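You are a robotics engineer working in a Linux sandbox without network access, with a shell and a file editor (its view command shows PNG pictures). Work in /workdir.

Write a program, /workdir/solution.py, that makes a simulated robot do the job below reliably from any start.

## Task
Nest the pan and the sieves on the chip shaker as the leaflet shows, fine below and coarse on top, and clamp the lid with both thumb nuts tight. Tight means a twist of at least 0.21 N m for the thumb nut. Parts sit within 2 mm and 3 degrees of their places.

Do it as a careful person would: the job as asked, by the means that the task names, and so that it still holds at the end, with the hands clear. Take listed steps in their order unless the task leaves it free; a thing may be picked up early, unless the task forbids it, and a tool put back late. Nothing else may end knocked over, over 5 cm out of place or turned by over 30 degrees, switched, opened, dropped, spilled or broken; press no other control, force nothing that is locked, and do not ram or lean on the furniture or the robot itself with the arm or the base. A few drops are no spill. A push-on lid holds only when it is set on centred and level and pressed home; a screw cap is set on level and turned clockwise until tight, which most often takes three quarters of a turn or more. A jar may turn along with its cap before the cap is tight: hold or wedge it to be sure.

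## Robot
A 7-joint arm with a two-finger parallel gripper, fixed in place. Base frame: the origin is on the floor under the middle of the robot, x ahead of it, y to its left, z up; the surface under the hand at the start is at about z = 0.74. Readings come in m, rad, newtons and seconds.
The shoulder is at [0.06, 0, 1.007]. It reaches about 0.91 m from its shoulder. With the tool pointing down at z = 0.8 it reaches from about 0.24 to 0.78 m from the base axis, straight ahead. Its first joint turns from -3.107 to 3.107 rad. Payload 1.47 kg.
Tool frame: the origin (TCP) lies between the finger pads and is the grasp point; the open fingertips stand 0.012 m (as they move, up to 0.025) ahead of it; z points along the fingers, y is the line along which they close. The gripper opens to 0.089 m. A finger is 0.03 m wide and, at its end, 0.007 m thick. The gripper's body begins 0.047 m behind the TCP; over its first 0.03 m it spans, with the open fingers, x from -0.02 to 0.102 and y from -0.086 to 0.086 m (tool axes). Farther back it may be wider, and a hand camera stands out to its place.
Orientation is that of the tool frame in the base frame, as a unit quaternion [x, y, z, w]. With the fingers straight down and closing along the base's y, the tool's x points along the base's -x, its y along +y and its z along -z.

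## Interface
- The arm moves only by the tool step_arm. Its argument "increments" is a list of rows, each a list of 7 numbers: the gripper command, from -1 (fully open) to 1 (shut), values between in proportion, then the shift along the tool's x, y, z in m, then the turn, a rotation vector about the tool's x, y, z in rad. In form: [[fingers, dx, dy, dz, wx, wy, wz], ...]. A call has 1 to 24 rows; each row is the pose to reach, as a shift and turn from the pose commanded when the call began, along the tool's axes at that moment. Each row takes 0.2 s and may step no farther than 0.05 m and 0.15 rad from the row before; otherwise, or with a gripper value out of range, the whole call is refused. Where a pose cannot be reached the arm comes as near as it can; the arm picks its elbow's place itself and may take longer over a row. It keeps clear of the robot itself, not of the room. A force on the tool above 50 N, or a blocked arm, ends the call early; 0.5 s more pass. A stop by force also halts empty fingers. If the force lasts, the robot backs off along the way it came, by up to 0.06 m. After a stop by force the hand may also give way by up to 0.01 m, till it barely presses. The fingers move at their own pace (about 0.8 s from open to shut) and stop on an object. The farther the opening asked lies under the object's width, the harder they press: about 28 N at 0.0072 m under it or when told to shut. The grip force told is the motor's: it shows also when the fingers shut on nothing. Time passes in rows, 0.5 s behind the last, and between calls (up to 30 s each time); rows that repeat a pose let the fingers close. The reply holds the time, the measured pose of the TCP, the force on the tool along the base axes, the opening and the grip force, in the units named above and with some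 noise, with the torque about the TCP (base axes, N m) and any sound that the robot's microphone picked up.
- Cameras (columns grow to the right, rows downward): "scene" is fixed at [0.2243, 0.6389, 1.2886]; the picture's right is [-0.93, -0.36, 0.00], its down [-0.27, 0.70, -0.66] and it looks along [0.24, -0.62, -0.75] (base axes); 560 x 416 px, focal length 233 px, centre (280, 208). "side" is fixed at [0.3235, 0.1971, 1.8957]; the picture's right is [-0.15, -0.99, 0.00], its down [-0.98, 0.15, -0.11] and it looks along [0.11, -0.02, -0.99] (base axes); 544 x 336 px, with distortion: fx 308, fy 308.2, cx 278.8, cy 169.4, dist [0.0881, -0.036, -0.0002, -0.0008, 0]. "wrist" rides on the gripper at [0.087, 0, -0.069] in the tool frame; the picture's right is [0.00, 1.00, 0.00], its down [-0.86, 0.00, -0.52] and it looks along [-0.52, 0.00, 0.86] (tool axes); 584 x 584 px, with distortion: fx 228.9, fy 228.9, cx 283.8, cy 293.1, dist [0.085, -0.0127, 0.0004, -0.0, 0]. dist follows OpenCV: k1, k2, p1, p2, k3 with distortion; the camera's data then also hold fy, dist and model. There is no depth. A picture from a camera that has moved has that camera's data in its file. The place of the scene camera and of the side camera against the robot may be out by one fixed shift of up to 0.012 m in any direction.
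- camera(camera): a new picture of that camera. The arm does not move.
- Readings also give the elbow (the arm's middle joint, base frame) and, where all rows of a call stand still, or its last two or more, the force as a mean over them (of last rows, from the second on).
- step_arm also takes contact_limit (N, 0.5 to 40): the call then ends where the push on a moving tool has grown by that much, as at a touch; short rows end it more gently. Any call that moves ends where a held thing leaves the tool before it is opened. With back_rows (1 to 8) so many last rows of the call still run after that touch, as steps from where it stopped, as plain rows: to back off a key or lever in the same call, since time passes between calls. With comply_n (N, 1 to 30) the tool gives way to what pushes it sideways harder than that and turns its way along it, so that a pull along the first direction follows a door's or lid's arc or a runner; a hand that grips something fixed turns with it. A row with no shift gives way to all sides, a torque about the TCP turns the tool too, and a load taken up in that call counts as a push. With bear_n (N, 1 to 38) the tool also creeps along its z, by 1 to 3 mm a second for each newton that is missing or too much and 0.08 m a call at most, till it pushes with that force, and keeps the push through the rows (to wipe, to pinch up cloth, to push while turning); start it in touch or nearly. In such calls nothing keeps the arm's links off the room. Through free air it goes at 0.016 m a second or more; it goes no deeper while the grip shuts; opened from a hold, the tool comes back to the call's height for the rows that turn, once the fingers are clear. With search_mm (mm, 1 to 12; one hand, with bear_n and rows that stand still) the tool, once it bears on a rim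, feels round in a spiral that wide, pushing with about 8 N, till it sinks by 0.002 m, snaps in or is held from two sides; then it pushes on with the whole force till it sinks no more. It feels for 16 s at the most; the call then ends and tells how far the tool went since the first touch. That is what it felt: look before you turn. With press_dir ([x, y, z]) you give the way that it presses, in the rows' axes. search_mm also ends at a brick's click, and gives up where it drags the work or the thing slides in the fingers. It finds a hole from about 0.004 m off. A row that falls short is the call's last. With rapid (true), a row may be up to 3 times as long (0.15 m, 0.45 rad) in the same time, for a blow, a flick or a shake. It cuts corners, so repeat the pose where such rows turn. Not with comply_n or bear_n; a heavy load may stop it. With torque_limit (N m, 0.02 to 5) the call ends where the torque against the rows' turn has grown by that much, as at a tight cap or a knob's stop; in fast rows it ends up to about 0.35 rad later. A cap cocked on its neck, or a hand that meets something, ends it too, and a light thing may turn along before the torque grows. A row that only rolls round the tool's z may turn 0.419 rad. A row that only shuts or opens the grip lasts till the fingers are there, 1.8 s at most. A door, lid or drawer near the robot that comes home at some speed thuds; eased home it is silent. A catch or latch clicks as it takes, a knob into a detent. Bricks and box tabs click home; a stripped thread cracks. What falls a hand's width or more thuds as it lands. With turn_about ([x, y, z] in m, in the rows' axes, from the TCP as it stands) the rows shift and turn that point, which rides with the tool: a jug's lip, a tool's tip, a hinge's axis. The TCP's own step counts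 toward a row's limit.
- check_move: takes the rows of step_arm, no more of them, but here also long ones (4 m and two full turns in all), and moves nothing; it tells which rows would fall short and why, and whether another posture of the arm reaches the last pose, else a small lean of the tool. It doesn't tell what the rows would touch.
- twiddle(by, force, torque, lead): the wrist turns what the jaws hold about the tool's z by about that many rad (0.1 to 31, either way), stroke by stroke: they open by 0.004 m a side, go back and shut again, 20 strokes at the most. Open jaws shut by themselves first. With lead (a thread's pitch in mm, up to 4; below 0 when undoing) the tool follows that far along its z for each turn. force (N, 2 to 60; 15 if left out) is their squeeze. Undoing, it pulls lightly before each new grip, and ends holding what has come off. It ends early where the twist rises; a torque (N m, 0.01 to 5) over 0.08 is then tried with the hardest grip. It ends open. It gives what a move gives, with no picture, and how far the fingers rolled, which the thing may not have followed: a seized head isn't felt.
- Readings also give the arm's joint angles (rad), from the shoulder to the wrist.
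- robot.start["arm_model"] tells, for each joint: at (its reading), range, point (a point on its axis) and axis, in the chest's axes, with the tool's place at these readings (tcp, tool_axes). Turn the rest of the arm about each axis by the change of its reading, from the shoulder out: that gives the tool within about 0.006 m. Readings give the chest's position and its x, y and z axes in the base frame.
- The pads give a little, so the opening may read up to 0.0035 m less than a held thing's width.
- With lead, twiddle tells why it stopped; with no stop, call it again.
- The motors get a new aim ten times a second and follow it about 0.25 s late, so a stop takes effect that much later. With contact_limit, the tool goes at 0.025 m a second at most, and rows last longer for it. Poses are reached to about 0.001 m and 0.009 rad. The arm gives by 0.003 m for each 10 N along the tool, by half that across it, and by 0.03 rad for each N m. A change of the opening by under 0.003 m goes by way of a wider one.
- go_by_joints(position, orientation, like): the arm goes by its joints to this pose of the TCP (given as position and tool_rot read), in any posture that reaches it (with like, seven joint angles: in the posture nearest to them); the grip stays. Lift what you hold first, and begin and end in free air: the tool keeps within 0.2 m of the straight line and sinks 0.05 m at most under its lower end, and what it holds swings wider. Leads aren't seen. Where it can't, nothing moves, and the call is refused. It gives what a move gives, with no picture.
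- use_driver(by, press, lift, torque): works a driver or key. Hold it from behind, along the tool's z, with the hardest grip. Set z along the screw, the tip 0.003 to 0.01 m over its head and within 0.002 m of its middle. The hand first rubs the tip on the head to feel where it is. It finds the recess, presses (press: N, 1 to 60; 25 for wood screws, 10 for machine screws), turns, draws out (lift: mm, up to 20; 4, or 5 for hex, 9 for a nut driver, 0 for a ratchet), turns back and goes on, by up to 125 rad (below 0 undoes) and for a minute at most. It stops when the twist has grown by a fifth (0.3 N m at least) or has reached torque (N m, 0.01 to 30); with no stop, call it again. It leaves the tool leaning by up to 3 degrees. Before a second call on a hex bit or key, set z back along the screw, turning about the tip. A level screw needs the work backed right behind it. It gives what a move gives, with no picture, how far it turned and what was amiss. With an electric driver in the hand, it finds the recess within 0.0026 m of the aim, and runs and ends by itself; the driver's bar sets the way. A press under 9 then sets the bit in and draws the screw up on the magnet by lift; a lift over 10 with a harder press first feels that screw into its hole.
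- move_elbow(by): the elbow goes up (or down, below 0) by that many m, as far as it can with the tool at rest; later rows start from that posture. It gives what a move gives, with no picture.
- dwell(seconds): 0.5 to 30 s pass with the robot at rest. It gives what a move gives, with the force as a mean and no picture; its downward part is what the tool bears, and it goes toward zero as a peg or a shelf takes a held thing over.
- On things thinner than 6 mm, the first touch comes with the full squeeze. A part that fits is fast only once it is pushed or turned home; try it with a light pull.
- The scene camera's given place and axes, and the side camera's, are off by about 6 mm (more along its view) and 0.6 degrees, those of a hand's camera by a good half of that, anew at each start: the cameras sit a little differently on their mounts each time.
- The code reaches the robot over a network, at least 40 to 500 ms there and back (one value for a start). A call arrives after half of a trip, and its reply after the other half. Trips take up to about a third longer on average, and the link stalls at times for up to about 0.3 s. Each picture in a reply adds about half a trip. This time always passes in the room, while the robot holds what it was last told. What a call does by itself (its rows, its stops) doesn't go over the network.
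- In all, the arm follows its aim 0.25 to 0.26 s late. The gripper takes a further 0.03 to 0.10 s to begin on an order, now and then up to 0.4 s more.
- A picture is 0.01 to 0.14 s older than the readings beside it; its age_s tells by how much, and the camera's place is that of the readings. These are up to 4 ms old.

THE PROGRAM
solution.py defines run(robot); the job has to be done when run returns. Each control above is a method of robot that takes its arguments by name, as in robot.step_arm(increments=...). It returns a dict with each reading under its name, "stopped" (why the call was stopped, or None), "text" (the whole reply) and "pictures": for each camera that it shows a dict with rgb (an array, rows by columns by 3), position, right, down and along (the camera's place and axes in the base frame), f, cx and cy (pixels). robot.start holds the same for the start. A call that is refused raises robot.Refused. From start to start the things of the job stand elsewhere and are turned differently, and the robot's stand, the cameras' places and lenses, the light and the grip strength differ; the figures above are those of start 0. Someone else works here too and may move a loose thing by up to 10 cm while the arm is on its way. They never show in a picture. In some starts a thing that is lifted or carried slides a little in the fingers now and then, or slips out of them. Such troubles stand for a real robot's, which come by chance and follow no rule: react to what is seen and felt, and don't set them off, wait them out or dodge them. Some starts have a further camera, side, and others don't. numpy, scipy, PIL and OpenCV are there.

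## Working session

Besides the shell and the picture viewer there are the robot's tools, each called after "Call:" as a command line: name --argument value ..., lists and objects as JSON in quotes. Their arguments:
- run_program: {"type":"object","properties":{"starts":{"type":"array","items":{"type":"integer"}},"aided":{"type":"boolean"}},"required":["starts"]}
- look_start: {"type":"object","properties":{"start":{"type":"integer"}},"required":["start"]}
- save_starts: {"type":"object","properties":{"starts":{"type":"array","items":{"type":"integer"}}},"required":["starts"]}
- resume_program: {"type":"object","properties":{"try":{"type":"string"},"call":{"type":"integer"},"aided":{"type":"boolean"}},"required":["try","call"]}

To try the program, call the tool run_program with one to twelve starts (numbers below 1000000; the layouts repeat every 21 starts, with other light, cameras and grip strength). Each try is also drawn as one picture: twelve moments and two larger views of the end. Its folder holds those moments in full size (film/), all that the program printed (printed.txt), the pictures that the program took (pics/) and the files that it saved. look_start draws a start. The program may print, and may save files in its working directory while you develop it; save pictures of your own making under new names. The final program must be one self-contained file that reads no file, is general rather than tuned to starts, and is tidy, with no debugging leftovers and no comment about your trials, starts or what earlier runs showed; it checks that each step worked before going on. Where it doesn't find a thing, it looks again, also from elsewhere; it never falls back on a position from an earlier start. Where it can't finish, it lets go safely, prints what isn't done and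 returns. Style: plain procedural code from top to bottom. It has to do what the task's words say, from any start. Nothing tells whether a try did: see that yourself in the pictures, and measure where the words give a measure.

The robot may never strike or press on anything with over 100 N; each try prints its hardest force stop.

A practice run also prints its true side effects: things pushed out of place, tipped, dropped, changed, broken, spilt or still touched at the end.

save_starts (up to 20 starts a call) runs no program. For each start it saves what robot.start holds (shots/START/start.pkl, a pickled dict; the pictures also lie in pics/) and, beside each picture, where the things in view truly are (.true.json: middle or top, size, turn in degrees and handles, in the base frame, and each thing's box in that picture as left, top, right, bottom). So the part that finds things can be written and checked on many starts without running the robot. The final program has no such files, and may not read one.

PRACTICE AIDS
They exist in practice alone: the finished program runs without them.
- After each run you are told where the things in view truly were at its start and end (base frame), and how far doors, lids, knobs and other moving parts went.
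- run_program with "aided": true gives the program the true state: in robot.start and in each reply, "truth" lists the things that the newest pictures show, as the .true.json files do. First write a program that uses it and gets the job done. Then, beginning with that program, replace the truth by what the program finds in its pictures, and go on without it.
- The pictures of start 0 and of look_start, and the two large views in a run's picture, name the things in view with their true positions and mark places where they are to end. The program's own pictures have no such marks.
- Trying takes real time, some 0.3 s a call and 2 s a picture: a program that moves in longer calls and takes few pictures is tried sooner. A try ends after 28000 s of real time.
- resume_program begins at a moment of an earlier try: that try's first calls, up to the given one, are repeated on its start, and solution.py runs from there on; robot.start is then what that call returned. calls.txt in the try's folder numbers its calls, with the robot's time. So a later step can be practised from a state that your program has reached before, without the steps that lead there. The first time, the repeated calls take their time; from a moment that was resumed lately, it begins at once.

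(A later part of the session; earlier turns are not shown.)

Call:
run_program --starts '[9,3,7,8,1,17]' --aided true

```text
start 9: the program ran to its end; ended at 52 s after 29 calls; force stops 0; side effects: none; picture: runs/011_start9/film.png
truly, at the start (base frame, m): chip shaker middle [0.559, 0.118, 0.844], turned -147.0 degrees; catch pan middle [0.729, -0.154, 0.761], turned -92.0 degrees; fine sieve middle [0.675, 0.348, 0.761], turned -130.0 degrees; medium sieve middle [0.628, -0.392, 0.761], turned 177.0 degrees; coarse sieve middle [0.781, 0.061, 0.761], turned -35.0 degrees; clamp lid middle [0.486, 0.31, 0.755], turned 0.0 degrees; thumb nut middle [0.579, -0.193, 0.748], turned 38.0 degrees; thumb nut middle [0.557, -0.092, 0.748], turned -33.0 degrees
truly, at the end (base frame, m): chip shaker middle [0.559, 0.118, 0.844], turned -147.0 degrees; catch pan middle [0.729, -0.154, 0.761], turned -92.0 degrees; fine sieve middle [0.675, 0.348, 0.761], turned -130.0 degrees; medium sieve middle [0.628, -0.392, 0.761], turned 177.0 degrees; coarse sieve middle [0.781, 0.061, 0.761], turned -35.0 degrees; clamp lid middle [0.486, 0.31, 0.755], turned 0.0 degrees; thumb nut middle [0.579, -0.193, 0.748], turned 38.0 degrees; thumb nut middle [0.557, -0.092, 0.748], turned -33.0 degrees
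2] gap 0.0887 0.1 q [0.469, -0.218, -0.415, 1.922, -0.115, 1.072, 0.082] 
     ['mean force: [0.2, -0.42, 0.15]']
 t 13.2 [0.3891, -0.3753, 1.1188] [0.897, -0.406, 0.159, 0.073] F [0.3, -0.2, -0.4] M [-0.03, -0.01, 0.0] gap 0.0887 0.1 q [0.086, -0.309, -0.799, 1.93, -0.297, 1.089, 0.213] 
     ['mean force: [-0.26, -0.31, -0.4]']
 t 18.5 [0.5541, 0.1594, 1.0324] [0.649, 0.761, 0.0, -0.001] F [0.1, -0.4, 0.0] M [-0.04, 0.02, 0.0] gap 0.0887 0.1 q [0.778, 0.157, -0.51, 1.686, 0.08, 1.321, -1.475] 
     ['mean force: [0.21, 0.34, 0.05]']
 t 22.5 [0.5596, 0.1153, 1.0282] [0.993, 0.116, 0.002, -0.001] F [-0.2, -0.2, -0.8] M [0.0, -0.03, 0.03] gap 0.0887 0.1 q [0.869, 0.145, -0.693, 1.728, 0.098, 1.3, -0.077] 
     ['mean force: [0.22, 0.11, -0.2]']
 t 26.4 [0.5711, 0.0804, 1.0303] [0.807, -0.591, 0.001, 0.0] F [-0.7, -0.3, -0.2] M [0.02, 0.0, 0.02] gap 0.0887 0.1 q [0.948, 0.194, -0.873, 1.7, 0.152, 1.318, 1.311] 
     ['mean force: [-0.23, -0.12, -0.01]']
[ 0.294636 -0.227396  0.98    ]
 t 34.3 [0.2971, -0.2248, 0.9785] [0.015, 1.0, 0.0, 0.0] F [0.4, -0.6, 0.0] M [0.01, -0.01, 0.0] gap 0.0438 0.0 q [-0.031, -0.627, -0.611, 2.463, -0.365, 1.234, 2.749] 
     ['mean force: [0.2, -0.05, 0.01]']
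 t 37.2 [0.2934, -0.2277, 0.9799] [-0.374, 0.928, -0.001, 0.001] F [0.4, -0.3, 0.3] M [-0.01, -0.03, -0.02] gap 0.0438 0.1 q [0.141, -0.723, -0.745, 2.45, -0.483, 1.297, 2.051] 
     ['mean force: [-0.29, -0.22, 0.14]']
 t 40.1 [0.2956, -0.2268, 0.9798] [0.707, -0.707, -0.001, -0.002] F [-0.1, 0.5, 0.6] M [0.01, 0.0, -0.04] gap 0.0438 0.0 q [0.328, -0.841, -0.857, 2.429, -0.607, 1.382, 1.372] 
     ['mean force: [-0.29, -0.21, -0.15]']
 t 43.1 [0.2947, -0.2273, 0.9805] [0.928, -0.374, 0.0, 0.001] F [0.4, 0.2, 0.7] M [-0.02, 0.0, 0.0] gap 0.0438 0.0 q [0.48, -0.986, -0.918, 2.412, -0.731, 1.496, 0.688] 
     ['mean force: [-0.27, 0.19, 0.2]']
 t 46.0 [0.2942, -0.2282, 0.9802] [1.0, 0.015, 0.001, -0.001] F [0.8, 0.2, -0.1] M [0.0, 0.03, -0.02] gap 0.0438 0.0 q [0.627, -1.157, -0.955, 2.391, -0.845, 1.637, 0.005] 
     ['mean force: [0.19, -0.09, -0.13]']
 t 49.0 [0.2947, -0.2264, 0.9808] [0.915, 0.404, 0.0, 0.001] F [0.5, 0.0, 0.7] M [-0.04, 0.02, 0.01] gap 0.0438 0.1 q [0.747, -1.306, -0.949, 2.375, -0.93, 1.772, -0.698] 
     ['mean force: [-0.01, -0.21, -0.01]']
 t 51.9 [0.2942, -0.2281, 0.9795] [0.687, 0.727, 0.001, 0.0] F [0.0, -0.2, -0.3] M [0.0, 0.0, 0.0] gap 0.0438 0.2 q [0.862, -1.457, -0.932, 2.356, -1.011, 1.916, -1.415] 
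     ['mean force: [-0.51, -0.04, 0.02]']

start 3: the program ran to its end; ended at 24 s after 14 calls; force stops 0; side effects: none; picture: runs/011_start3/film.png
truly, at the start (base frame, m): chip shaker middle [0.678, -0.291, 0.844], turned 101.0 degrees; catch pan middle [0.397, -0.44, 0.761], turned 130.0 degrees; fine sieve middle [0.635, 0.22, 0.761], turned -12.0 degrees; medium sieve middle [0.643, -0.588, 0.761], turned -147.0 degrees; coarse sieve middle [0.63, -0.011, 0.761], turned 159.0 degrees; clamp lid middle [0.354, -0.014, 0.755], turned -160.0 degrees; thumb nut middle [0.407, -0.218, 0.748], turned 36.0 degrees; thumb nut middle [0.454, -0.136, 0.748], turned 168.0 degrees
truly, at the end (base frame, m): chip shaker middle [0.678, -0.291, 0.844], turned 101.0 degrees; catch pan middle [0.397, -0.44, 0.761], turned 130.0 degrees; fine sieve middle [0.635, 0.22, 0.761], turned -12.0 degrees; medium sieve middle [0.643, -0.588, 0.761], turned -147.0 degrees; coarse sieve middle [0.63, -0.011, 0.761], turned 159.0 degrees; clamp lid middle [0.354, -0.014, 0.755], turned -160.0 degrees; thumb nut middle [0.407, -0.218, 0.748], turned 36.0 degrees; thumb nut middle [0.454, -0.136, 0.748], turned 168.0 degrees; leaflet middle [0.89, -0.311, 0.873], turned -92.0 degrees
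 t 4.4 [0.3902, -0.3754, 1.1201] [0.897, -0.406, 0.158, 0.071] F [-0.5, -0.3, 0.1] M [0.0, 0.02, 0.0] gap 0.0886 0.0 q [-0.855, -0.197, 0.005, 1.93, 0.002, 1.061, 0.0] 
 t 5.8 [0.3901, -0.3754, 1.1199] [0.897, -0.407, 0.158, 0.071] F [0.1, 1.1, -0.7] M [0.05, 0.01, 0.02] gap 0.0886 0.0 q [-0.855, -0.197, 0.005, 1.93, 0.002, 1.063, 0.002] 
     ['mean force: [0.13, -0.08, -0.07]']
 t 8.9 [0.5595, 0.0, 1.1207] [0.985, 0.003, 0.174, 0.003] F [0.6, -0.1, -0.3] M [0.02, -0.01, -0.01] gap 0.0886 0.1 q [-0.412, -0.216, 0.367, 1.93, 0.098, 1.065, -0.077] 
     ['mean force: [-0.07, -0.17, 0.13]']
 t 12.0 [0.3918, 0.3774, 1.119] [0.897, 0.405, 0.161, -0.074] F [1.0, 0.4, 0.5] M [0.03, -0.02, -0.01] gap 0.0886 0.1 q [-0.052, -0.288, 0.778, 1.927, 0.272, 1.077, -0.195] 
     ['mean force: [-0.14, 0.61, 0.11]']
 t 17.3 [0.622, -0.3107, 1.0315] [-0.564, 0.826, -0.001, -0.002] F [-1.0, -0.3, -1.1] M [0.01, 0.02, -0.04] gap 0.0886 0.1 q [-0.649, 0.679, 0.279, 0.915, -0.178, 1.566, 1.513] 
     ['mean force: [0.03, -0.55, 0.14]']
 t 20.8 [0.6392, -0.2744, 1.0293] [0.976, -0.217, 0.0, 0.001] F [-0.1, 0.7, 0.2] M [-0.03, 0.01, -0.01] gap 0.0886 0.0 q [-0.716, 0.707, 0.532, 0.929, -0.337, 1.578, 0.14] 
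     ['mean force: [0.14, 0.17, 0.13]']
 t 24.3 [0.6578, -0.2371, 1.0313] [0.863, 0.505, 0.002, 0.0] F [-0.2, -0.1, 0.1] M [0.03, -0.01, -0.02] gap 0.0886 0.0 q [-0.721, 0.759, 0.714, 0.894, -0.466, 1.616, -1.243] 
     ['mean force: [0.24, -0.08, -0.15]']

start 7: the program ran to its end; ended at 26 s after 14 calls; force stops 0; side effects: none; picture: runs/011_start7/film.png
truly, at the start (base frame, m): chip shaker middle [0.412, -0.489, 0.844], turned -137.0 degrees; catch pan middle [0.292, -0.636, 0.761], turned -156.0 degrees; fine sieve middle [0.564, -0.559, 0.761], turned 59.0 degrees; medium sieve middle [0.099, -0.575, 0.761], turned -131.0 degrees; coarse sieve middle [0.665, -0.291, 0.761], turned -177.0 degrees; clamp lid middle [0.424, -0.203, 0.755], turned -41.0 degrees; thumb nut middle [0.332, -0.382, 0.748], turned 134.0 degrees; thumb nut middle [0.238, -0.369, 0.748], turned -134.0 degrees
truly, at the end (base frame, m): chip shaker middle [0.412, -0.489, 0.844], turned -137.0 degrees; catch pan middle [0.292, -0.636, 0.761], turned -156.0 degrees; fine sieve middle [0.564, -0.559, 0.761], turned 59.0 degrees; medium sieve middle [0.099, -0.575, 0.761], turned -131.0 degrees; coarse sieve middle [0.665, -0.291, 0.761], turned -177.0 degrees; clamp lid middle [0.424, -0.203, 0.755], turned -41.0 degrees; thumb nut middle [0.332, -0.382, 0.748], turned 134.0 degrees; thumb nut middle [0.238, -0.369, 0.748], turned -134.0 degrees; leaflet middle [0.718, -0.694, 0.873], turned -139.0 degrees
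 t 5.2 [0.3898, -0.3756, 1.12] [0.897, -0.407, 0.159, 0.072] F [-0.5, 0.3, -0.4] M [-0.04, 0.01, 0.02] gap 0.0889 0.0 q [-0.84, -0.202, -0.009, 1.936, -0.003, 1.054, 0.005] 
 t 6.9 [0.3899, -0.3754, 1.1201] [0.897, -0.406, 0.16, 0.072] F [0.1, 0.2, 0.5] M [0.01, 0.01, -0.01] gap 0.0889 0.0 q [-0.838, -0.202, -0.009, 1.936, -0.003, 1.054, 0.003] 
     ['mean force: [0.23, -0.01, 0.05]']
 t 10.5 [0.5598, 0.0004, 1.1193] [0.985, -0.001, 0.171, -0.001] F [-0.4, 0.7, -0.4] M [-0.01, -0.02, -0.01] gap 0.0889 0.0 q [-0.396, -0.211, 0.353, 1.929, 0.099, 1.068, -0.066] 
     ['mean force: [0.3, 0.2, -0.24]']
 t 14.0 [0.3868, 0.3746, 1.1212] [0.896, 0.409, 0.161, -0.072] F [0.0, 0.5, 0.0] M [-0.01, 0.0, -0.04] gap 0.0889 0.1 q [-0.052, -0.312, 0.771, 1.936, 0.29, 1.089, -0.213] 
     ['mean force: [-0.26, 0.62, 0.13]']
 t 19.0 [0.3828, -0.33, 1.0485] [-0.041, 0.998, 0.05, -0.022] F [-0.1, -1.5, -0.1] M [-0.02, -0.01, 0.02] gap 0.0889 0.0 q [1.712, -1.705, -0.545, 1.607, -1.566, 2.632, -3.056] 
     ['out of reach, approached as far as the arm can: row 17 (row 17: joint 7 at its end (1 is at the shoulder); short by 0.015 m and 0.052 rad)']
 t 20.4 [0.3822, -0.3305, 1.0492] [-0.04, 0.998, 0.049, -0.023] F [0.1, 0.7, -0.7] M [0.03, -0.02, 0.01] gap 0.0889 0.1 q [1.71, -1.703, -0.545, 1.609, -1.566, 2.632, -3.056] 
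     ['out of reach, approached as far as the arm can: row 1 (row 1: joint 7 at its end (1 is at the shoulder); short by 0.011 m and 0.14 rad)']
 t 26.0 [0.4463, -0.4681, 1.0304] [0.962, 0.273, -0.001, 0.001] F [-0.4, -0.3, -0.9] M [0.01, -0.02, -0.02] gap 0.0889 0.2 q [1.847, -1.587, -0.588, 1.155, -2.14, 2.424, -0.969] 
     ['mean force: [-0.02, -0.27, 0.01]']

start 8: the program ran to its end; ended at 24 s after 14 calls; force stops 0; side effects: none; picture: runs/011_start8/film.png
truly, at the start (base frame, m): chip shaker middle [0.383, -0.402, 0.844], turned 13.0 degrees; catch pan middle [0.641, -0.284, 0.761], turned 140.0 degrees; fine sieve middle [0.739, 0.166, 0.761], turned -25.0 degrees; medium sieve middle [0.727, -0.569, 0.761], turned -114.0 degrees; coarse sieve middle [0.683, -0.06, 0.761], turned -51.0 degrees; clamp lid middle [0.446, 0.041, 0.755], turned -100.0 degrees; thumb nut middle [0.463, -0.19, 0.748], turned 102.0 degrees; thumb nut middle [0.576, -0.146, 0.748], turned 10.0 degrees
truly, at the end (base frame, m): chip shaker middle [0.383, -0.402, 0.844], turned 13.0 degrees; catch pan middle [0.641, -0.284, 0.761], turned 140.0 degrees; fine sieve middle [0.739, 0.166, 0.761], turned -25.0 degrees; medium sieve middle [0.727, -0.569, 0.761], turned -114.0 degrees; coarse sieve middle [0.683, -0.06, 0.761], turned -51.0 degrees; clamp lid middle [0.446, 0.041, 0.755], turned -100.0 degrees; thumb nut middle [0.463, -0.19, 0.748], turned 102.0 degrees; thumb nut middle [0.576, -0.146, 0.748], turned 10.0 degrees
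 t 4.9 [0.39, -0.3752, 1.1204] [0.896, -0.408, 0.159, 0.073] F [-0.1, -0.3, -0.5] M [0.02, 0.04, 0.0] gap 0.0887 0.1 q [-0.815, -0.202, -0.03, 1.934, -0.01, 1.058, 0.012] 
 t 6.2 [0.3902, -0.3761, 1.1191] [0.898, -0.404, 0.159, 0.072] F [-0.1, -0.3, 0.2] M [-0.01, 0.02, -0.03] gap 0.0887 0.1 q [-0.815, -0.199, -0.031, 1.936, -0.007, 1.054, 0.0] 
     ['mean force: [0.0, -0.1, 0.06]']
 t 9.3 [0.5602, 0.0013, 1.122] [0.985, -0.001, 0.175, -0.002] F [1.0, -0.4, -0.9] M [-0.01, 0.02, 0.0] gap 0.0887 0.0 q [-0.417, -0.216, 0.372, 1.927, 0.11, 1.066, -0.075] 
     ['mean force: [0.2, 0.24, 0.06]']
 t 12.4 [0.388, 0.3731, 1.1193] [0.897, 0.408, 0.157, -0.07] F [-1.0, -0.6, -0.2] M [0.02, 0.03, -0.02] gap 0.0887 0.0 q [-0.058, -0.305, 0.775, 1.932, 0.284, 1.096, -0.211] 
     ['mean force: [-0.25, 0.77, -0.05]']
 t 17.6 [0.3582, -0.2951, 1.0405] [-0.125, 0.991, 0.04, -0.018] F [-0.1, 0.1, 0.0] M [0.04, 0.0, 0.0] gap 0.0887 0.1 q [1.684, -1.785, -0.513, 1.787, -1.443, 2.667, -3.061] 
     ['out of reach, approached as far as the arm can: row 18 (row 18: joint 7 at its end (1 is at the shoulder); short by 0.018 m and 0.07 rad)']
 t 19.2 [0.3588, -0.2958, 1.0398] [-0.126, 0.991, 0.041, -0.019] F [-1.1, -0.2, 0.1] M [0.01, 0.04, 0.02] gap 0.0887 0.1 q [1.717, -1.805, -0.48, 1.784, -1.471, 2.7, -3.061] 
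     ['out of reach, approached as far as the arm can: row 1 (row 1: joint 7 at its end (1 is at the shoulder); short by 0.007 m and 0.14 rad)']
 t 24.3 [0.4156, -0.3784, 1.0312] [0.954, 0.301, 0.002, 0.001] F [-0.5, -0.6, -0.4] M [-0.01, 0.02, -0.01] gap 0.0887 0.0 q [1.761, -1.749, -0.539, 1.588, -1.881, 2.578, -0.677] 
     ['mean force: [0.33, -0.04, 0.16]']

start 1: the program ran to its end; ended at 24 s after 14 calls; force stops 0; side effects: none; picture: runs/011_start1/film.png
truly, at the start (base frame, m): chip shaker middle [0.483, 0.293, 0.844], turned 46.0 degrees; catch pan middle [0.737, 0.316, 0.761], turned -90.0 degrees; fine sieve middle [0.221, 0.618, 0.761], turned -2.0 degrees; medium sieve middle [0.828, 0.092, 0.761], turned -136.0 degrees; coarse sieve middle [0.518, 0.541, 0.761], turned -141.0 degrees; clamp lid middle [0.261, 0.422, 0.755], turned 33.0 degrees; thumb nut middle [0.671, 0.187, 0.748], turned 145.0 degrees; thumb nut middle [0.657, 0.387, 0.748], turned 67.0 degrees
truly, at the end (base frame, m): chip shaker middle [0.483, 0.293, 0.844], turned 46.0 degrees; catch pan middle [0.737, 0.316, 0.761], turned -90.0 degrees; fine sieve middle [0.221, 0.618, 0.761], turned -2.0 degrees; medium sieve middle [0.828, 0.092, 0.761], turned -136.0 degrees; coarse sieve middle [0.518, 0.541, 0.761], turned -141.0 degrees; clamp lid middle [0.261, 0.422, 0.755], turned 33.0 degrees; thumb nut middle [0.671, 0.187, 0.748], turned 145.0 degrees; thumb nut middle [0.657, 0.387, 0.748], turned 67.0 degrees
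 t 3.8 [0.3906, 0.3758, 1.1198] [0.898, 0.404, 0.158, -0.073] F [-0.3, 0.4, -0.2] M [0.03, -0.04, 0.0] gap 0.0885 0.0 q [0.878, -0.197, -0.026, 1.93, -0.005, 1.059, 0.007] 
 t 5.1 [0.3895, 0.376, 1.1204] [0.897, 0.407, 0.16, -0.071] F [0.6, 0.0, 0.0] M [-0.03, -0.03, 0.03] gap 0.0885 0.1 q [0.88, -0.199, -0.024, 1.932, -0.009, 1.059, 0.005] 
     ['mean force: [-0.19, 0.01, -0.35]']
 t 8.2 [0.5595, 0.0005, 1.1199] [0.985, 0.003, 0.174, 0.0] F [-0.4, 0.0, 0.2] M [0.03, 0.01, 0.03] gap 0.0885 0.0 q [0.433, -0.218, -0.384, 1.932, -0.108, 1.065, 0.075] 
     ['mean force: [0.35, -0.59, 0.1]']
 t 11.3 [0.3871, -0.3743, 1.1224] [0.897, -0.405, 0.158, 0.072] F [0.1, 0.4, -0.4] M [-0.02, 0.01, -0.02] gap 0.0885 0.0 q [0.072, -0.312, -0.785, 1.923, -0.293, 1.103, 0.209] 
     ['mean force: [-0.06, -0.63, -0.02]']
 t 16.6 [0.4687, 0.3262, 1.0278] [0.497, 0.868, -0.001, -0.001] F [0.2, 0.1, -0.2] M [-0.01, -0.02, -0.03] gap 0.0885 0.1 q [0.969, 0.161, -0.323, 1.681, 0.054, 1.311, -1.466] 
     ['mean force: [-0.31, 0.44, 0.07]']
 t 20.1 [0.4838, 0.2922, 1.0307] [0.954, 0.299, 0.001, 0.0] F [-0.1, -0.6, 0.6] M [0.05, 0.02, -0.01] gap 0.0885 0.0 q [0.972, 0.131, -0.394, 1.712, 0.051, 1.307, -0.04] 
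     ['mean force: [-0.03, -0.03, 0.26]']
 t 23.5 [0.5073, 0.2611, 1.0298] [0.901, -0.433, 0.001, 0.0] F [-0.3, 0.3, 0.1] M [-0.03, -0.06, -0.03] gap 0.0885 0.0 q [1.068, 0.157, -0.586, 1.7, 0.087, 1.309, 1.36] 
     ['mean force: [0.17, 0.13, 0.09]']

start 17: the program ran to its end; ended at 25 s after 14 calls; force stops 0; side effects: none; picture: runs/011_start17/film.png
truly, at the start (base frame, m): chip shaker middle [0.567, 0.084, 0.844], turned -86.0 degrees; catch pan middle [0.402, 0.113, 0.761], turned -148.0 degrees; fine sieve middle [0.782, 0.343, 0.761], turned 24.0 degrees; medium sieve middle [0.636, -0.294, 0.761], turned -146.0 degrees; coarse sieve middle [0.726, 0.112, 0.761], turned -66.0 degrees; clamp lid middle [0.463, 0.299, 0.755], turned 17.0 degrees; thumb nut middle [0.702, -0.064, 0.748], turned -18.0 degrees; thumb nut middle [0.486, -0.185, 0.748], turned -66.0 degrees
truly, at the end (base frame, m): chip shaker middle [0.567, 0.084, 0.844], turned -86.0 degrees; catch pan middle [0.402, 0.113, 0.761], turned -148.0 degrees; fine sieve middle [0.782, 0.343, 0.761], turned 24.0 degrees; medium sieve middle [0.636, -0.294, 0.761], turned -146.0 degrees; coarse sieve middle [0.726, 0.112, 0.761], turned -66.0 degrees; clamp lid middle [0.463, 0.299, 0.755], turned 17.0 degrees; thumb nut middle [0.702, -0.064, 0.748], turned -18.0 degrees; thumb nut middle [0.486, -0.185, 0.748], turned -66.0 degrees; leaflet middle [0.925, 0.03, 0.873], turned -91.0 degrees
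 t 4.6 [0.3899, 0.3759, 1.1198] [0.898, 0.405, 0.159, -0.072] F [0.0, -0.8, -0.8] M [0.02, -0.03, -0.02] gap 0.0889 0.0 q [0.827, -0.201, 0.021, 1.934, 0.007, 1.056, -0.002] 
 t 6.0 [0.39, 0.3758, 1.12] [0.897, 0.405, 0.16, -0.073] F [-0.6, -0.5, 0.4] M [0.0, -0.02, -0.01] gap 0.0889 0.1 q [0.827, -0.201, 0.021, 1.934, 0.007, 1.056, -0.003] 
     ['mean force: [-0.27, -0.08, 0.07]']
 t 9.1 [0.561, 0.0008, 1.1234] [0.985, 0.003, 0.175, 0.002] F [-0.3, -1.0, 0.1] M [-0.01, 0.04, 0.0] gap 0.0889 0.0 q [0.436, -0.213, -0.384, 1.918, -0.112, 1.072, 0.077] 
     ['mean force: [-0.02, -0.29, -0.03]']
 t 12.3 [0.3887, -0.3764, 1.1186] [0.897, -0.406, 0.159, 0.072] F [-0.2, -0.3, 0.0] M [0.02, -0.03, 0.01] gap 0.0889 0.1 q [0.079, -0.304, -0.798, 1.93, -0.29, 1.087, 0.208] 
     ['mean force: [-0.19, -0.4, 0.06]']
 t 17.3 [0.5641, 0.1245, 1.03] [0.673, 0.74, 0.0, -0.001] F [-0.4, -0.3, -0.3] M [-0.02, 0.01, 0.0] gap 0.0889 0.1 q [0.77, 0.164, -0.578, 1.691, 0.094, 1.316, -1.491] 
     ['mean force: [-0.15, 0.29, -0.19]']
 t 20.9 [0.5673, 0.0832, 1.0305] [0.997, 0.081, 0.0, -0.002] F [0.9, -0.2, -1.0] M [0.02, 0.01, -0.02] gap 0.0889 0.1 q [0.862, 0.161, -0.763, 1.714, 0.119, 1.312, -0.086] 
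     ['mean force: [0.15, 0.35, -0.19]']
 t 24.4 [0.5771, 0.0453, 1.0294] [0.786, -0.618, -0.001, 0.001] F [-0.2, 0.3, -0.1] M [0.01, 0.02, -0.02] gap 0.0889 0.0 q [0.935, 0.225, -0.948, 1.688, 0.187, 1.328, 1.285] 
     ['mean force: [-0.28, -0.04, -0.25]']
```

```bash
cd /workdir; ls -lt --time-style=full-iso runs | head; cat runs/01[1-6]*start9/printed.txt | grep -v mean | cut -c1-250
```

```text
total 56
drwxr-xr-x 4 agent agent 4096 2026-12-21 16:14:44.606244297 +0000 011_start9
drwxr-xr-x 4 agent agent 4096 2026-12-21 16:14:16.290243321 +0000 011_start1
drwxr-xr-x 4 agent agent 4096 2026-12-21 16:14:03.370242876 +0000 011_start7
drwxr-xr-x 4 agent agent 4096 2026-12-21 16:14:02.082242831 +0000 011_start8
drwxr-xr-x 4 agent agent 4096 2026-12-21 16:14:02.054242830 +0000 011_start17
drwxr-xr-x 4 agent agent 4096 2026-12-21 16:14:02.042242830 +0000 011_start3
drwxr-xr-x 4 agent agent 4096 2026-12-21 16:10:53.262236324 +0000 010_start18
drwxr-xr-x 4 agent agent 4096 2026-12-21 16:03:41.886221457 +0000 009_start18
drwxr-xr-x 4 agent agent 4096 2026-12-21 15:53:46.742200945 +0000 008_start18
 t 4.7 [0.3903, 0.3756, 1.1195] [0.897, 0.405, 0.159, -0.072] F [-0.5, 0.2, 0.5] M [0.0, -0.01, 0.0] gap 0.0887 0.0 q [0.92, -0.201, -0.063, 1.934, -0.017, 1.056, 0.014] 
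 t 6.2 [0.3893, 0.3755, 1.1206] [0.897, 0.406, 0.159, -0.072] F [-0.2, 0.0, 0.6] M [0.04, 0.0, -0.03] gap 0.0887 0.0 q [0.92, -0.202, -0.061, 1.934, -0.017, 1.059, 0.014] 
 t 9.7 [0.5601, 0.0003, 1.122] [0.985, 0.002, 0.174, 0.0] F [-0.1, 0.0, 0.9] M [0.01, -0.01, 0.02] gap 0.0887 0.1 q [0.469, -0.218, -0.415, 1.922, -0.115, 1.072, 0.082] 
 t 13.2 [0.3891, -0.3753, 1.1188] [0.897, -0.406, 0.159, 0.073] F [0.3, -0.2, -0.4] M [-0.03, -0.01, 0.0] gap 0.0887 0.1 q [0.086, -0.309, -0.799, 1.93, -0.297, 1.089, 0.213] 
 t 18.5 [0.5541, 0.1594, 1.0324] [0.649, 0.761, 0.0, -0.001] F [0.1, -0.4, 0.0] M [-0.04, 0.02, 0.0] gap 0.0887 0.1 q [0.778, 0.157, -0.51, 1.686, 0.08, 1.321, -1.475] 
 t 22.5 [0.5596, 0.1153, 1.0282] [0.993, 0.116, 0.002, -0.001] F [-0.2, -0.2, -0.8] M [0.0, -0.03, 0.03] gap 0.0887 0.1 q [0.869, 0.145, -0.693, 1.728, 0.098, 1.3, -0.077] 
 t 26.4 [0.5711, 0.0804, 1.0303] [0.807, -0.591, 0.001, 0.0] F [-0.7, -0.3, -0.2] M [0.02, 0.0, 0.02] gap 0.0887 0.1 q [0.948, 0.194, -0.873, 1.7, 0.152, 1.318, 1.311] 
[ 0.294636 -0.227396  0.98    ]
 t 34.3 [0.2971, -0.2248, 0.9785] [0.015, 1.0, 0.0, 0.0] F [0.4, -0.6, 0.0] M [0.01, -0.01, 0.0] gap 0.0438 0.0 q [-0.031, -0.627, -0.611, 2.463, -0.365, 1.234, 2.749] 
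 t 37.2 [0.2934, -0.2277, 0.9799] [-0.374, 0.928, -0.001, 0.001] F [0.4, -0.3, 0.3] M [-0.01, -0.03, -0.02] gap 0.0438 0.1 q [0.141, -0.723, -0.745, 2.45, -0.483, 1.297, 2.051] 
 t 40.1 [0.2956, -0.2268, 0.9798] [0.707, -0.707, -0.001, -0.002] F [-0.1, 0.5, 0.6] M [0.01, 0.0, -0.04] gap 0.0438 0.0 q [0.328, -0.841, -0.857, 2.429, -0.607, 1.382, 1.372] 
 t 43.1 [0.2947, -0.2273, 0.9805] [0.928, -0.374, 0.0, 0.001] F [0.4, 0.2, 0.7] M [-0.02, 0.0, 0.0] gap 0.0438 0.0 q [0.48, -0.986, -0.918, 2.412, -0.731, 1.496, 0.688] 
 t 46.0 [0.2942, -0.2282, 0.9802] [1.0, 0.015, 0.001, -0.001] F [0.8, 0.2, -0.1] M [0.0, 0.03, -0.02] gap 0.0438 0.0 q [0.627, -1.157, -0.955, 2.391, -0.845, 1.637, 0.005] 
 t 49.0 [0.2947, -0.2264, 0.9808] [0.915, 0.404, 0.0, 0.001] F [0.5, 0.0, 0.7] M [-0.04, 0.02, 0.01] gap 0.0438 0.1 q [0.747, -1.306, -0.949, 2.375, -0.93, 1.772, -0.698] 
 t 51.9 [0.2942, -0.2281, 0.9795] [0.687, 0.727, 0.001, 0.0] F [0.0, -0.2, -0.3] M [0.0, 0.0, 0.0] gap 0.0438 0.2 q [0.862, -1.457, -0.932, 2.356, -1.011, 1.916, -1.415] 
```

```bash
cd /workdir; ls; ls dev runs; cat dev/lib.py; cat dev/vis0.py
```

```text
dev
pics
runs
shots
solution.py
start0
t1.py
t2.py
t3.py
t4.py
t5.py
t6.py
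t7.py
t8.py
dev:
ex1.py
ex2.py
ex3.py
ex4.py
ex5.py
ex6.py
lib.py
vis0.py

runs:
003_start4
004_start0
005_start18
006_start18
007_start18
008_start18
009_start18
010_start18
011_start1
011_start17
011_start3
011_start7
011_start8
011_start9
import numpy as np, cv2, pickle, json, time
from scipy.spatial.transform import Rotation as Rot

def pose(r):
    return np.array(r['position'],float), Rot.from_quat(r['tool_rot']).as_matrix()

def down(yaw, lean=0.0):
    """tool x points along yaw (camera side)"""
    x=np.array([np.cos(yaw),np.sin(yaw),0]); z=np.array([0,0,-1.]); y=np.cross(z,x)
    return np.column_stack([x,y,z])@Rot.from_rotvec([0,lean,0]).as_matrix()

class A: pass
S=A()
def init(robot):
    S.robot=robot; S.r=robot.start; S.g=-1.0; S.n=0; S.log=[]
def call(name,**k):
    r=getattr(S.robot,name)(**k)
    if 'position' in r: S.r=r
    return r
def goto(p,R,g=None,step=0.04,astep=0.12,hold=1,**kw):
    if g is not None: S.g=g
    while True:
        p0,R0=pose(S.r)
        d=R0.T@(np.array(p)-p0); w=Rot.from_matrix(R0.T@R).as_rotvec()
        n=max(1,int(np.ceil(max(np.linalg.norm(d)/step,np.linalg.norm(w)/astep))))
        m=min(n,24-hold)
        rows=[[S.g,*(d*k/n),*(w*k/n)] for k in range(1,m+1)]
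        if m==n: rows+=[rows[-1]]*hold
        r=call('step_arm',increments=[[float(v) for v in q] for q in rows],**kw)
        if r['stopped'] or m==n: return r
def shot(name,cam='wrist'):
    r=call('camera',camera=cam)
    pickle.dump(r,open(f'{name}.pkl','wb'))
    return r
def T(name,k=0):
    return [t for t in S.truth if t['name']==name][k]

PTS=np.array([[0.06,0,1.007],[0.06,0,1.007],[0.06,0,1.3],[0.1125,0,1.3],[0.035,0,1.6425],[0.035,0,1.6425],[-0.041,0,1.7395]])
AXS=np.array([[0,0,1.],[0,1,0],[0,0,1],[0,1,0],[0,0,1],[0,1,0],[0,0,1]])
TCP0=np.array([-0.041,0,1.8893]); R00=np.diag([-1.,-1,1])
LIM=np.array([[-3.05433, 3.05433], [-2.02458, 2.05949], [-3.05433, 3.05433], [-0.05236, 3.15905], [-3.05433, 3.05433], [-1.65806, 3.10669], [-3.05433, 3.05433]])
def fk(q):
    R=np.eye(3); t=np.zeros(3); pts=[]; axs=[]
    for p,w,v in zip(PTS,AXS,q):
        pts.append(R@p+t); axs.append(R@w)
        Q=cv2.Rodrigues(w*v)[0]
        t=R@(p-Q@p)+t; R=R@Q
    return R@TCP0+t, R@R00, np.array(pts), np.array(axs)
def ik(p,R,q0=None):
    az=np.arctan2(p[1],p[0]-0.06)
    if q0 is None:
        yaw=np.arctan2(R[1,1],R[0,1])+np.pi/2
        q0=np.array([az,0.4,0,1.5,0,1.2,(az-yaw+np.pi)%(2*np.pi)-np.pi])
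    q=q0.copy()
    for it in range(100):
        t,Q,pts,axs=fk(q)
        e=np.r_[p-t,0.3*Rot.from_matrix(R@Q.T).as_rotvec(),-0.02*q[2]]
        J=np.vstack([np.cross(axs,t-pts).T,0.3*axs.T,0.02*np.eye(7)[2]])
        dq=np.linalg.solve(J.T@J+1e-4*np.eye(7),J.T@e)
        q=np.clip(q+np.clip(dq,-.2,.2),LIM[:,0],LIM[:,1])
        if np.abs(dq).max()<1e-5: break
    return q,np.linalg.norm(e[:6])
def jgo(p,R):
    q,e=ik(np.array(p),R)
    return call('go_by_joints',position=[float(v) for v in p],orientation=[float(v) for v in Rot.from_matrix(R).as_quat()],like=[float(v) for v in q])
def shot(name,cam='wrist'):
    r=call('camera',camera=cam)
    r['state']={k:v for k,v in S.r.items() if k!='pictures'}
    pickle.dump(r,open(f'{name}.pkl','wb'))
    return r
def brief(tag=''):
    r=S.r
    print(tag,'t',r['t'],r['position'],r['tool_rot'],'F',r['ft_force'],'M',r['ft_torque'],'gap',r['finger_gap'],r['gripper_force'],'q',r['joint angles'],r['stopped'] or '')
    extra=[l for l in r['text'].split('\n') if l.split(':')[0] not in ('t','position','tool_rot','ft_force','ft_torque','finger_gap','gripper_force','joint angles','elbow','chest position','chest axes',"joints allow a turn about the tool's z of")]
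    if extra: print('    ',extra)
def settle(p,R,n=4,tol=0.00025,verbose=False):
    for i in range(n):
        p0,R0=pose(S.r)
        e=np.array(p)-p0; w=Rot.from_matrix(R@R0.T).as_rotvec()
        if verbose: print('   settle',np.round(e*1000,2),np.round(w*1000,1))
        if np.linalg.norm(e)<tol and np.linalg.norm(w)<0.003: break
        goto(p,R,hold=2)
def gap(w): return 1-2*w/0.089
def grip(g,n=3):
    S.g=g
    return call('step_arm',increments=[[g,0,0,0,0,0,0]]*n)
def rel(d,n=1,hold=1,**kw):
    p,R=pose(S.r); d=R.T@np.array(d,float)
    rows=[[S.g,*map(float,d*k/n),0,0,0] for k in range(1,n+1)]
    return call('step_arm',increments=rows+[rows[-1]]*hold,**kw)
def truth(name):
    for t in S.r['truth']:
        if t['name']==name: print('      TRUTH',t)
def tr(r,*names):
    for t in r['truth']:
        if any(n in t['name'] for n in names): print('      TRUTH',t['name'],t['centre'],t['yaw'],t['tilt'],t['foot_top_z'])
import numpy as np, cv2, pickle, glob, re, time
from scipy.spatial.transform import Rotation as Rot
from scipy.optimize import least_squares
np.set_printoptions(precision=4,suppress=True,linewidth=160)

def view(pic,mount=np.zeros(6)):
    R=np.column_stack([pic['right'],pic['down'],pic['along']])
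    u,_,v=np.linalg.svd(R); R=u@v
    return dict(p=np.array(pic['position'])+R@mount[:3],R=R@cv2.Rodrigues(mount[3:6])[0],f=np.array([pic['f'],pic.get('fy',pic['f'])]),c=np.array([pic['cx'],pic['cy']])+PIX,d=np.array(pic.get('dist',np.zeros(5))),rgb=pic['rgb'])
PIX=0.0
def project(v,P):
    X=(P-v['p'])@v['R']
    z=np.maximum(X[...,2],1e-3)
    x=np.clip(X[...,0]/z,-2,2); y=np.clip(X[...,1]/z,-2,2)
    k1,k2,p1,p2,k3=v['d']; r2=x*x+y*y
    s=1+r2*(k1+r2*(k2+r2*k3))
    return np.stack([x*s+2*p1*x*y+p2*(r2+2*x*x), y*s+p1*(r2+2*y*y)+2*p2*x*y],-1)*v['f']+v['c']
def rays(v,uv):
    k1,k2,p1,p2,k3=v['d']
    q=(np.asarray(uv,float)-v['c'])/v['f']; x0,y0=q[...,0],q[...,1]; x,y=x0,y0
    for _ in range(10):
        r2=x*x+y*y; s=1+r2*(k1+r2*(k2+r2*k3))
        x,y=(x0-2*p1*x*y-p2*(r2+2*x*x))/s,(y0-p1*(r2+2*y*y)-2*p2*x*y)/s
    return np.stack([x,y,np.ones_like(x)],-1)@v['R'].T
def onplane(v,uv,z):
    d=rays(v,uv)
    return v['p']+d*((z-v['p'][2])/d[...,2])[...,None]
def rectify(v,img,x0,y0,n,res,z):
    g=np.arange(n)*res
    P=np.stack(np.broadcast_arrays(x0+g[None,:],y0+g[:,None],z),-1)
    uv=project(v,P).astype(np.float32)
    return cv2.remap(img,uv[...,0],uv[...,1],cv2.INTER_LINEAR,borderValue=0)
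def tablemask(rgb):
    f=cv2.GaussianBlur(rgb,(0,0),1.5).astype(np.float32)+1
    ch=f/f.sum(2,keepdims=True); L=f.mean(2)
    ref=np.median(ch[:330].reshape(-1,3),0); Lr=np.median(L[:330])
    m=(np.abs(ch-ref).max(2)<0.022)&(L>0.7*Lr)&(L<1.25*Lr)
    m[470:]=0
    m[:2]=0; m[:,:2]=0; m[:,-2:]=0
    return cv2.erode(m.astype(np.uint8),np.ones((9,9),np.uint8))
def calibrate(pics,centre,z=0.74,verbose=False):
    x=np.zeros(7); res=0.001; n=640
    x0,y0=centre[0]-n*res/2,centre[1]-n*res/2
    masks=[tablemask(p['rgb']).astype(np.float32) for p in pics]
    greys=[np.log(p['rgb'].astype(np.float32).mean(2)+1) for p in pics]
    for it,srch in enumerate((14,4,3)):
        vs=[view(p,x) for p in pics]
        maps=[]
        for v,g,m in zip(vs,greys,masks):
            a=rectify(v,g,x0,y0,n,res,z+x[6]); m=(rectify(v,m,x0,y0,n,res,z+x[6])>0.99).astype(np.float32)
            b=lambda s:cv2.GaussianBlur(a*m,(0,0),s)/(cv2.GaussianBlur(m,(0,0),s)+1e-4)
            maps.append(((b(1.2)-b(5))*m,m))
        obs=[]; h=24
        for i in range(len(pics)):
            for j in range(i+1,len(pics)):
                A,B=[],[]
                for r in range(h+16,n-h-16,32):
                    for c in range(h+16,n-h-16,32):
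                        if maps[i][1][r-h:r+h,c-h:c+h].mean()<0.9 or maps[j][1][r-h:r+h,c-h:c+h].mean()<0.9: continue
                        s=cv2.matchTemplate(maps[j][0][r-h-srch:r+h+srch,c-h-srch:c+h+srch],maps[i][0][r-h:r+h,c-h:c+h],cv2.TM_CCOEFF_NORMED)
                        a,b=np.unravel_index(s.argmax(),s.shape)
                        if s[a,b]<0.6 or min(a,b)==0 or max(a,b)==2*srch: continue
                        H=np.array([[s[a,b+1]+s[a,b-1]-2*s[a,b],(s[a+1,b+1]+s[a-1,b-1]-s[a+1,b-1]-s[a-1,b+1])/4],[0,s[a+1,b]+s[a-1,b]-2*s[a,b]]]); H[1,0]=H[0,1]
                        if np.linalg.eigvalsh(H)[1]>-0.005: continue
                        d=np.array([b,a])-srch-np.linalg.solve(H,[(s[a,b+1]-s[a,b-1])/2,(s[a+1,b]-s[a-1,b])/2])
                        P=np.array([x0+c*res,y0+r*res,z+x[6]])
                        A.append(P); B.append(P+np.r_[d*res,0])
                if A: obs.append((i,j,project(vs[i],np.array(A)),project(vs[j],np.array(B))))
        def resid(x):
            vs=[view(p,x) for p in pics]
            return np.concatenate([(onplane(vs[i],a,z+x[6])-onplane(vs[j],b,z+x[6]))[:,:2].ravel()*1000 for i,j,a,b in obs])
        s=least_squares(resid,x,loss='cauchy',f_scale=1.0 if it==0 else 0.3,x_scale=0.003)
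        x=s.x
        if verbose: print(it,x*1000,len(s.fun)//2,np.median(np.abs(s.fun)))
    if verbose:
        k=0
        for i,j,a,b in obs:
            r=s.fun[k:k+2*len(a)].reshape(-1,2); k+=2*len(a)
            if verbose>1: print(i,j,len(a),np.median(r,0),np.median(np.abs(r)))
    return x
def load(run):
    fs=sorted(glob.glob(f'{run}/*.pkl'),key=lambda f:int(re.findall(r'\d+',f.split('/')[-1])[0]))
    return [pickle.load(open(f,'rb')) for f in fs]

def circle(c,r,n=72,R=np.eye(3)):
    a=np.arange(n)*2*np.pi/n
    P=np.stack([np.cos(a),np.sin(a),0*a],1); T=np.stack([-np.sin(a),np.cos(a),0*a],1)
    return np.asarray(c)+r*P@R.T, T@R.T
def segment(a,b,n=20):
    a=np.asarray(a,float);b=np.asarray(b,float)
    s=(np.arange(n)+.5)/n
    return a+(b-a)*s[:,None], np.tile((b-a)/np.linalg.norm(b-a),(n,1))
def cat(*cs): return np.vstack([c[0] for c in cs]),np.vstack([c[1] for c in cs])
def find_edges(v,P,T,reach,minimum=3):
    uv=project(v,P); t=project(v,P+1e-4*T)-uv; t/=np.linalg.norm(t,axis=1,keepdims=True)+1e-12
    n=np.stack([t[:,1],-t[:,0]],1)
    s=np.arange(-reach-1,reach+1.01,0.25)
    if 'img' not in v: v['img']=cv2.GaussianBlur(v['rgb'].astype(np.float32),(0,0),0.6)
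    prof=0
    for o in (-1,0,1):
        q=(uv[:,None]+s[None,:,None]*n[:,None]+o*t[:,None]).astype(np.float32)
        prof=prof+cv2.remap(v['img'],q[...,0],q[...,1],cv2.INTER_CUBIC)/3
    g=np.linalg.norm(prof[:,4:]-prof[:,:-4],axis=2); s=s[2:-2]
    peak=(g[:,1:-1]>=g[:,2:])&(g[:,1:-1]>g[:,:-2])
    sc=peak*np.sqrt(g[:,1:-1])*np.exp(-0.5*(s[1:-1]/(0.6*reach))**2)
    k=sc.argmax(1)+1; i=np.arange(len(P))
    a,b,c=g[i,k-1],g[i,k],g[i,k+1]
    off=s[k]+0.25*0.5*(a-c)/np.minimum(a-2*b+c,-1e-6)
    ok=(sc.max(1)>0)&(b>minimum)&(uv.min(1)>4)&(uv.max(1)<580)
    return uv+off[:,None]*n,n,ok
def fit(vs,model,x0,reaches=(6,4,3,2,2),fixed=()):
    x=np.array(x0,float); free=[i for i in range(len(x)) if i not in fixed]
    for reach in reaches:
        obs=[find_edges(v,*model(x,v),reach) for v in vs]
        def res(y):
            z=x.copy(); z[free]=y
            return np.concatenate([((project(v,model(z,v)[0])-q)*n).sum(1)[ok] for v,(q,n,ok) in zip(vs,obs)])
        s=least_squares(res,x[free],loss='cauchy',f_scale=reach/6,x_scale=0.001)
        x[free]=s.x
    return x,np.median(np.abs(s.fun)),np.mean(np.abs(s.fun)<0.5)
def draw(v,P,s=3,pad=15,box=None):
    uv=project(v,P); 
    lo=np.clip(uv.min(0)-pad,0,583).astype(int); hi=np.clip(uv.max(0)+pad,0,584).astype(int)
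    s=700/max(hi-lo)
    im=cv2.resize(v['rgb'][lo[1]:hi[1],lo[0]:hi[0],::-1],None,fx=s,fy=s,interpolation=cv2.INTER_CUBIC)
    for q in (uv-lo+0.5)*s-0.5: cv2.circle(im,(int(q[0]*16),int(q[1]*16)),16,(0,255,255),-1,cv2.LINE_AA,4)
    out=np.zeros((700,700,3),np.uint8); im=im[:700,:700]; out[:im.shape[0],:im.shape[1]]=im
    return out
```

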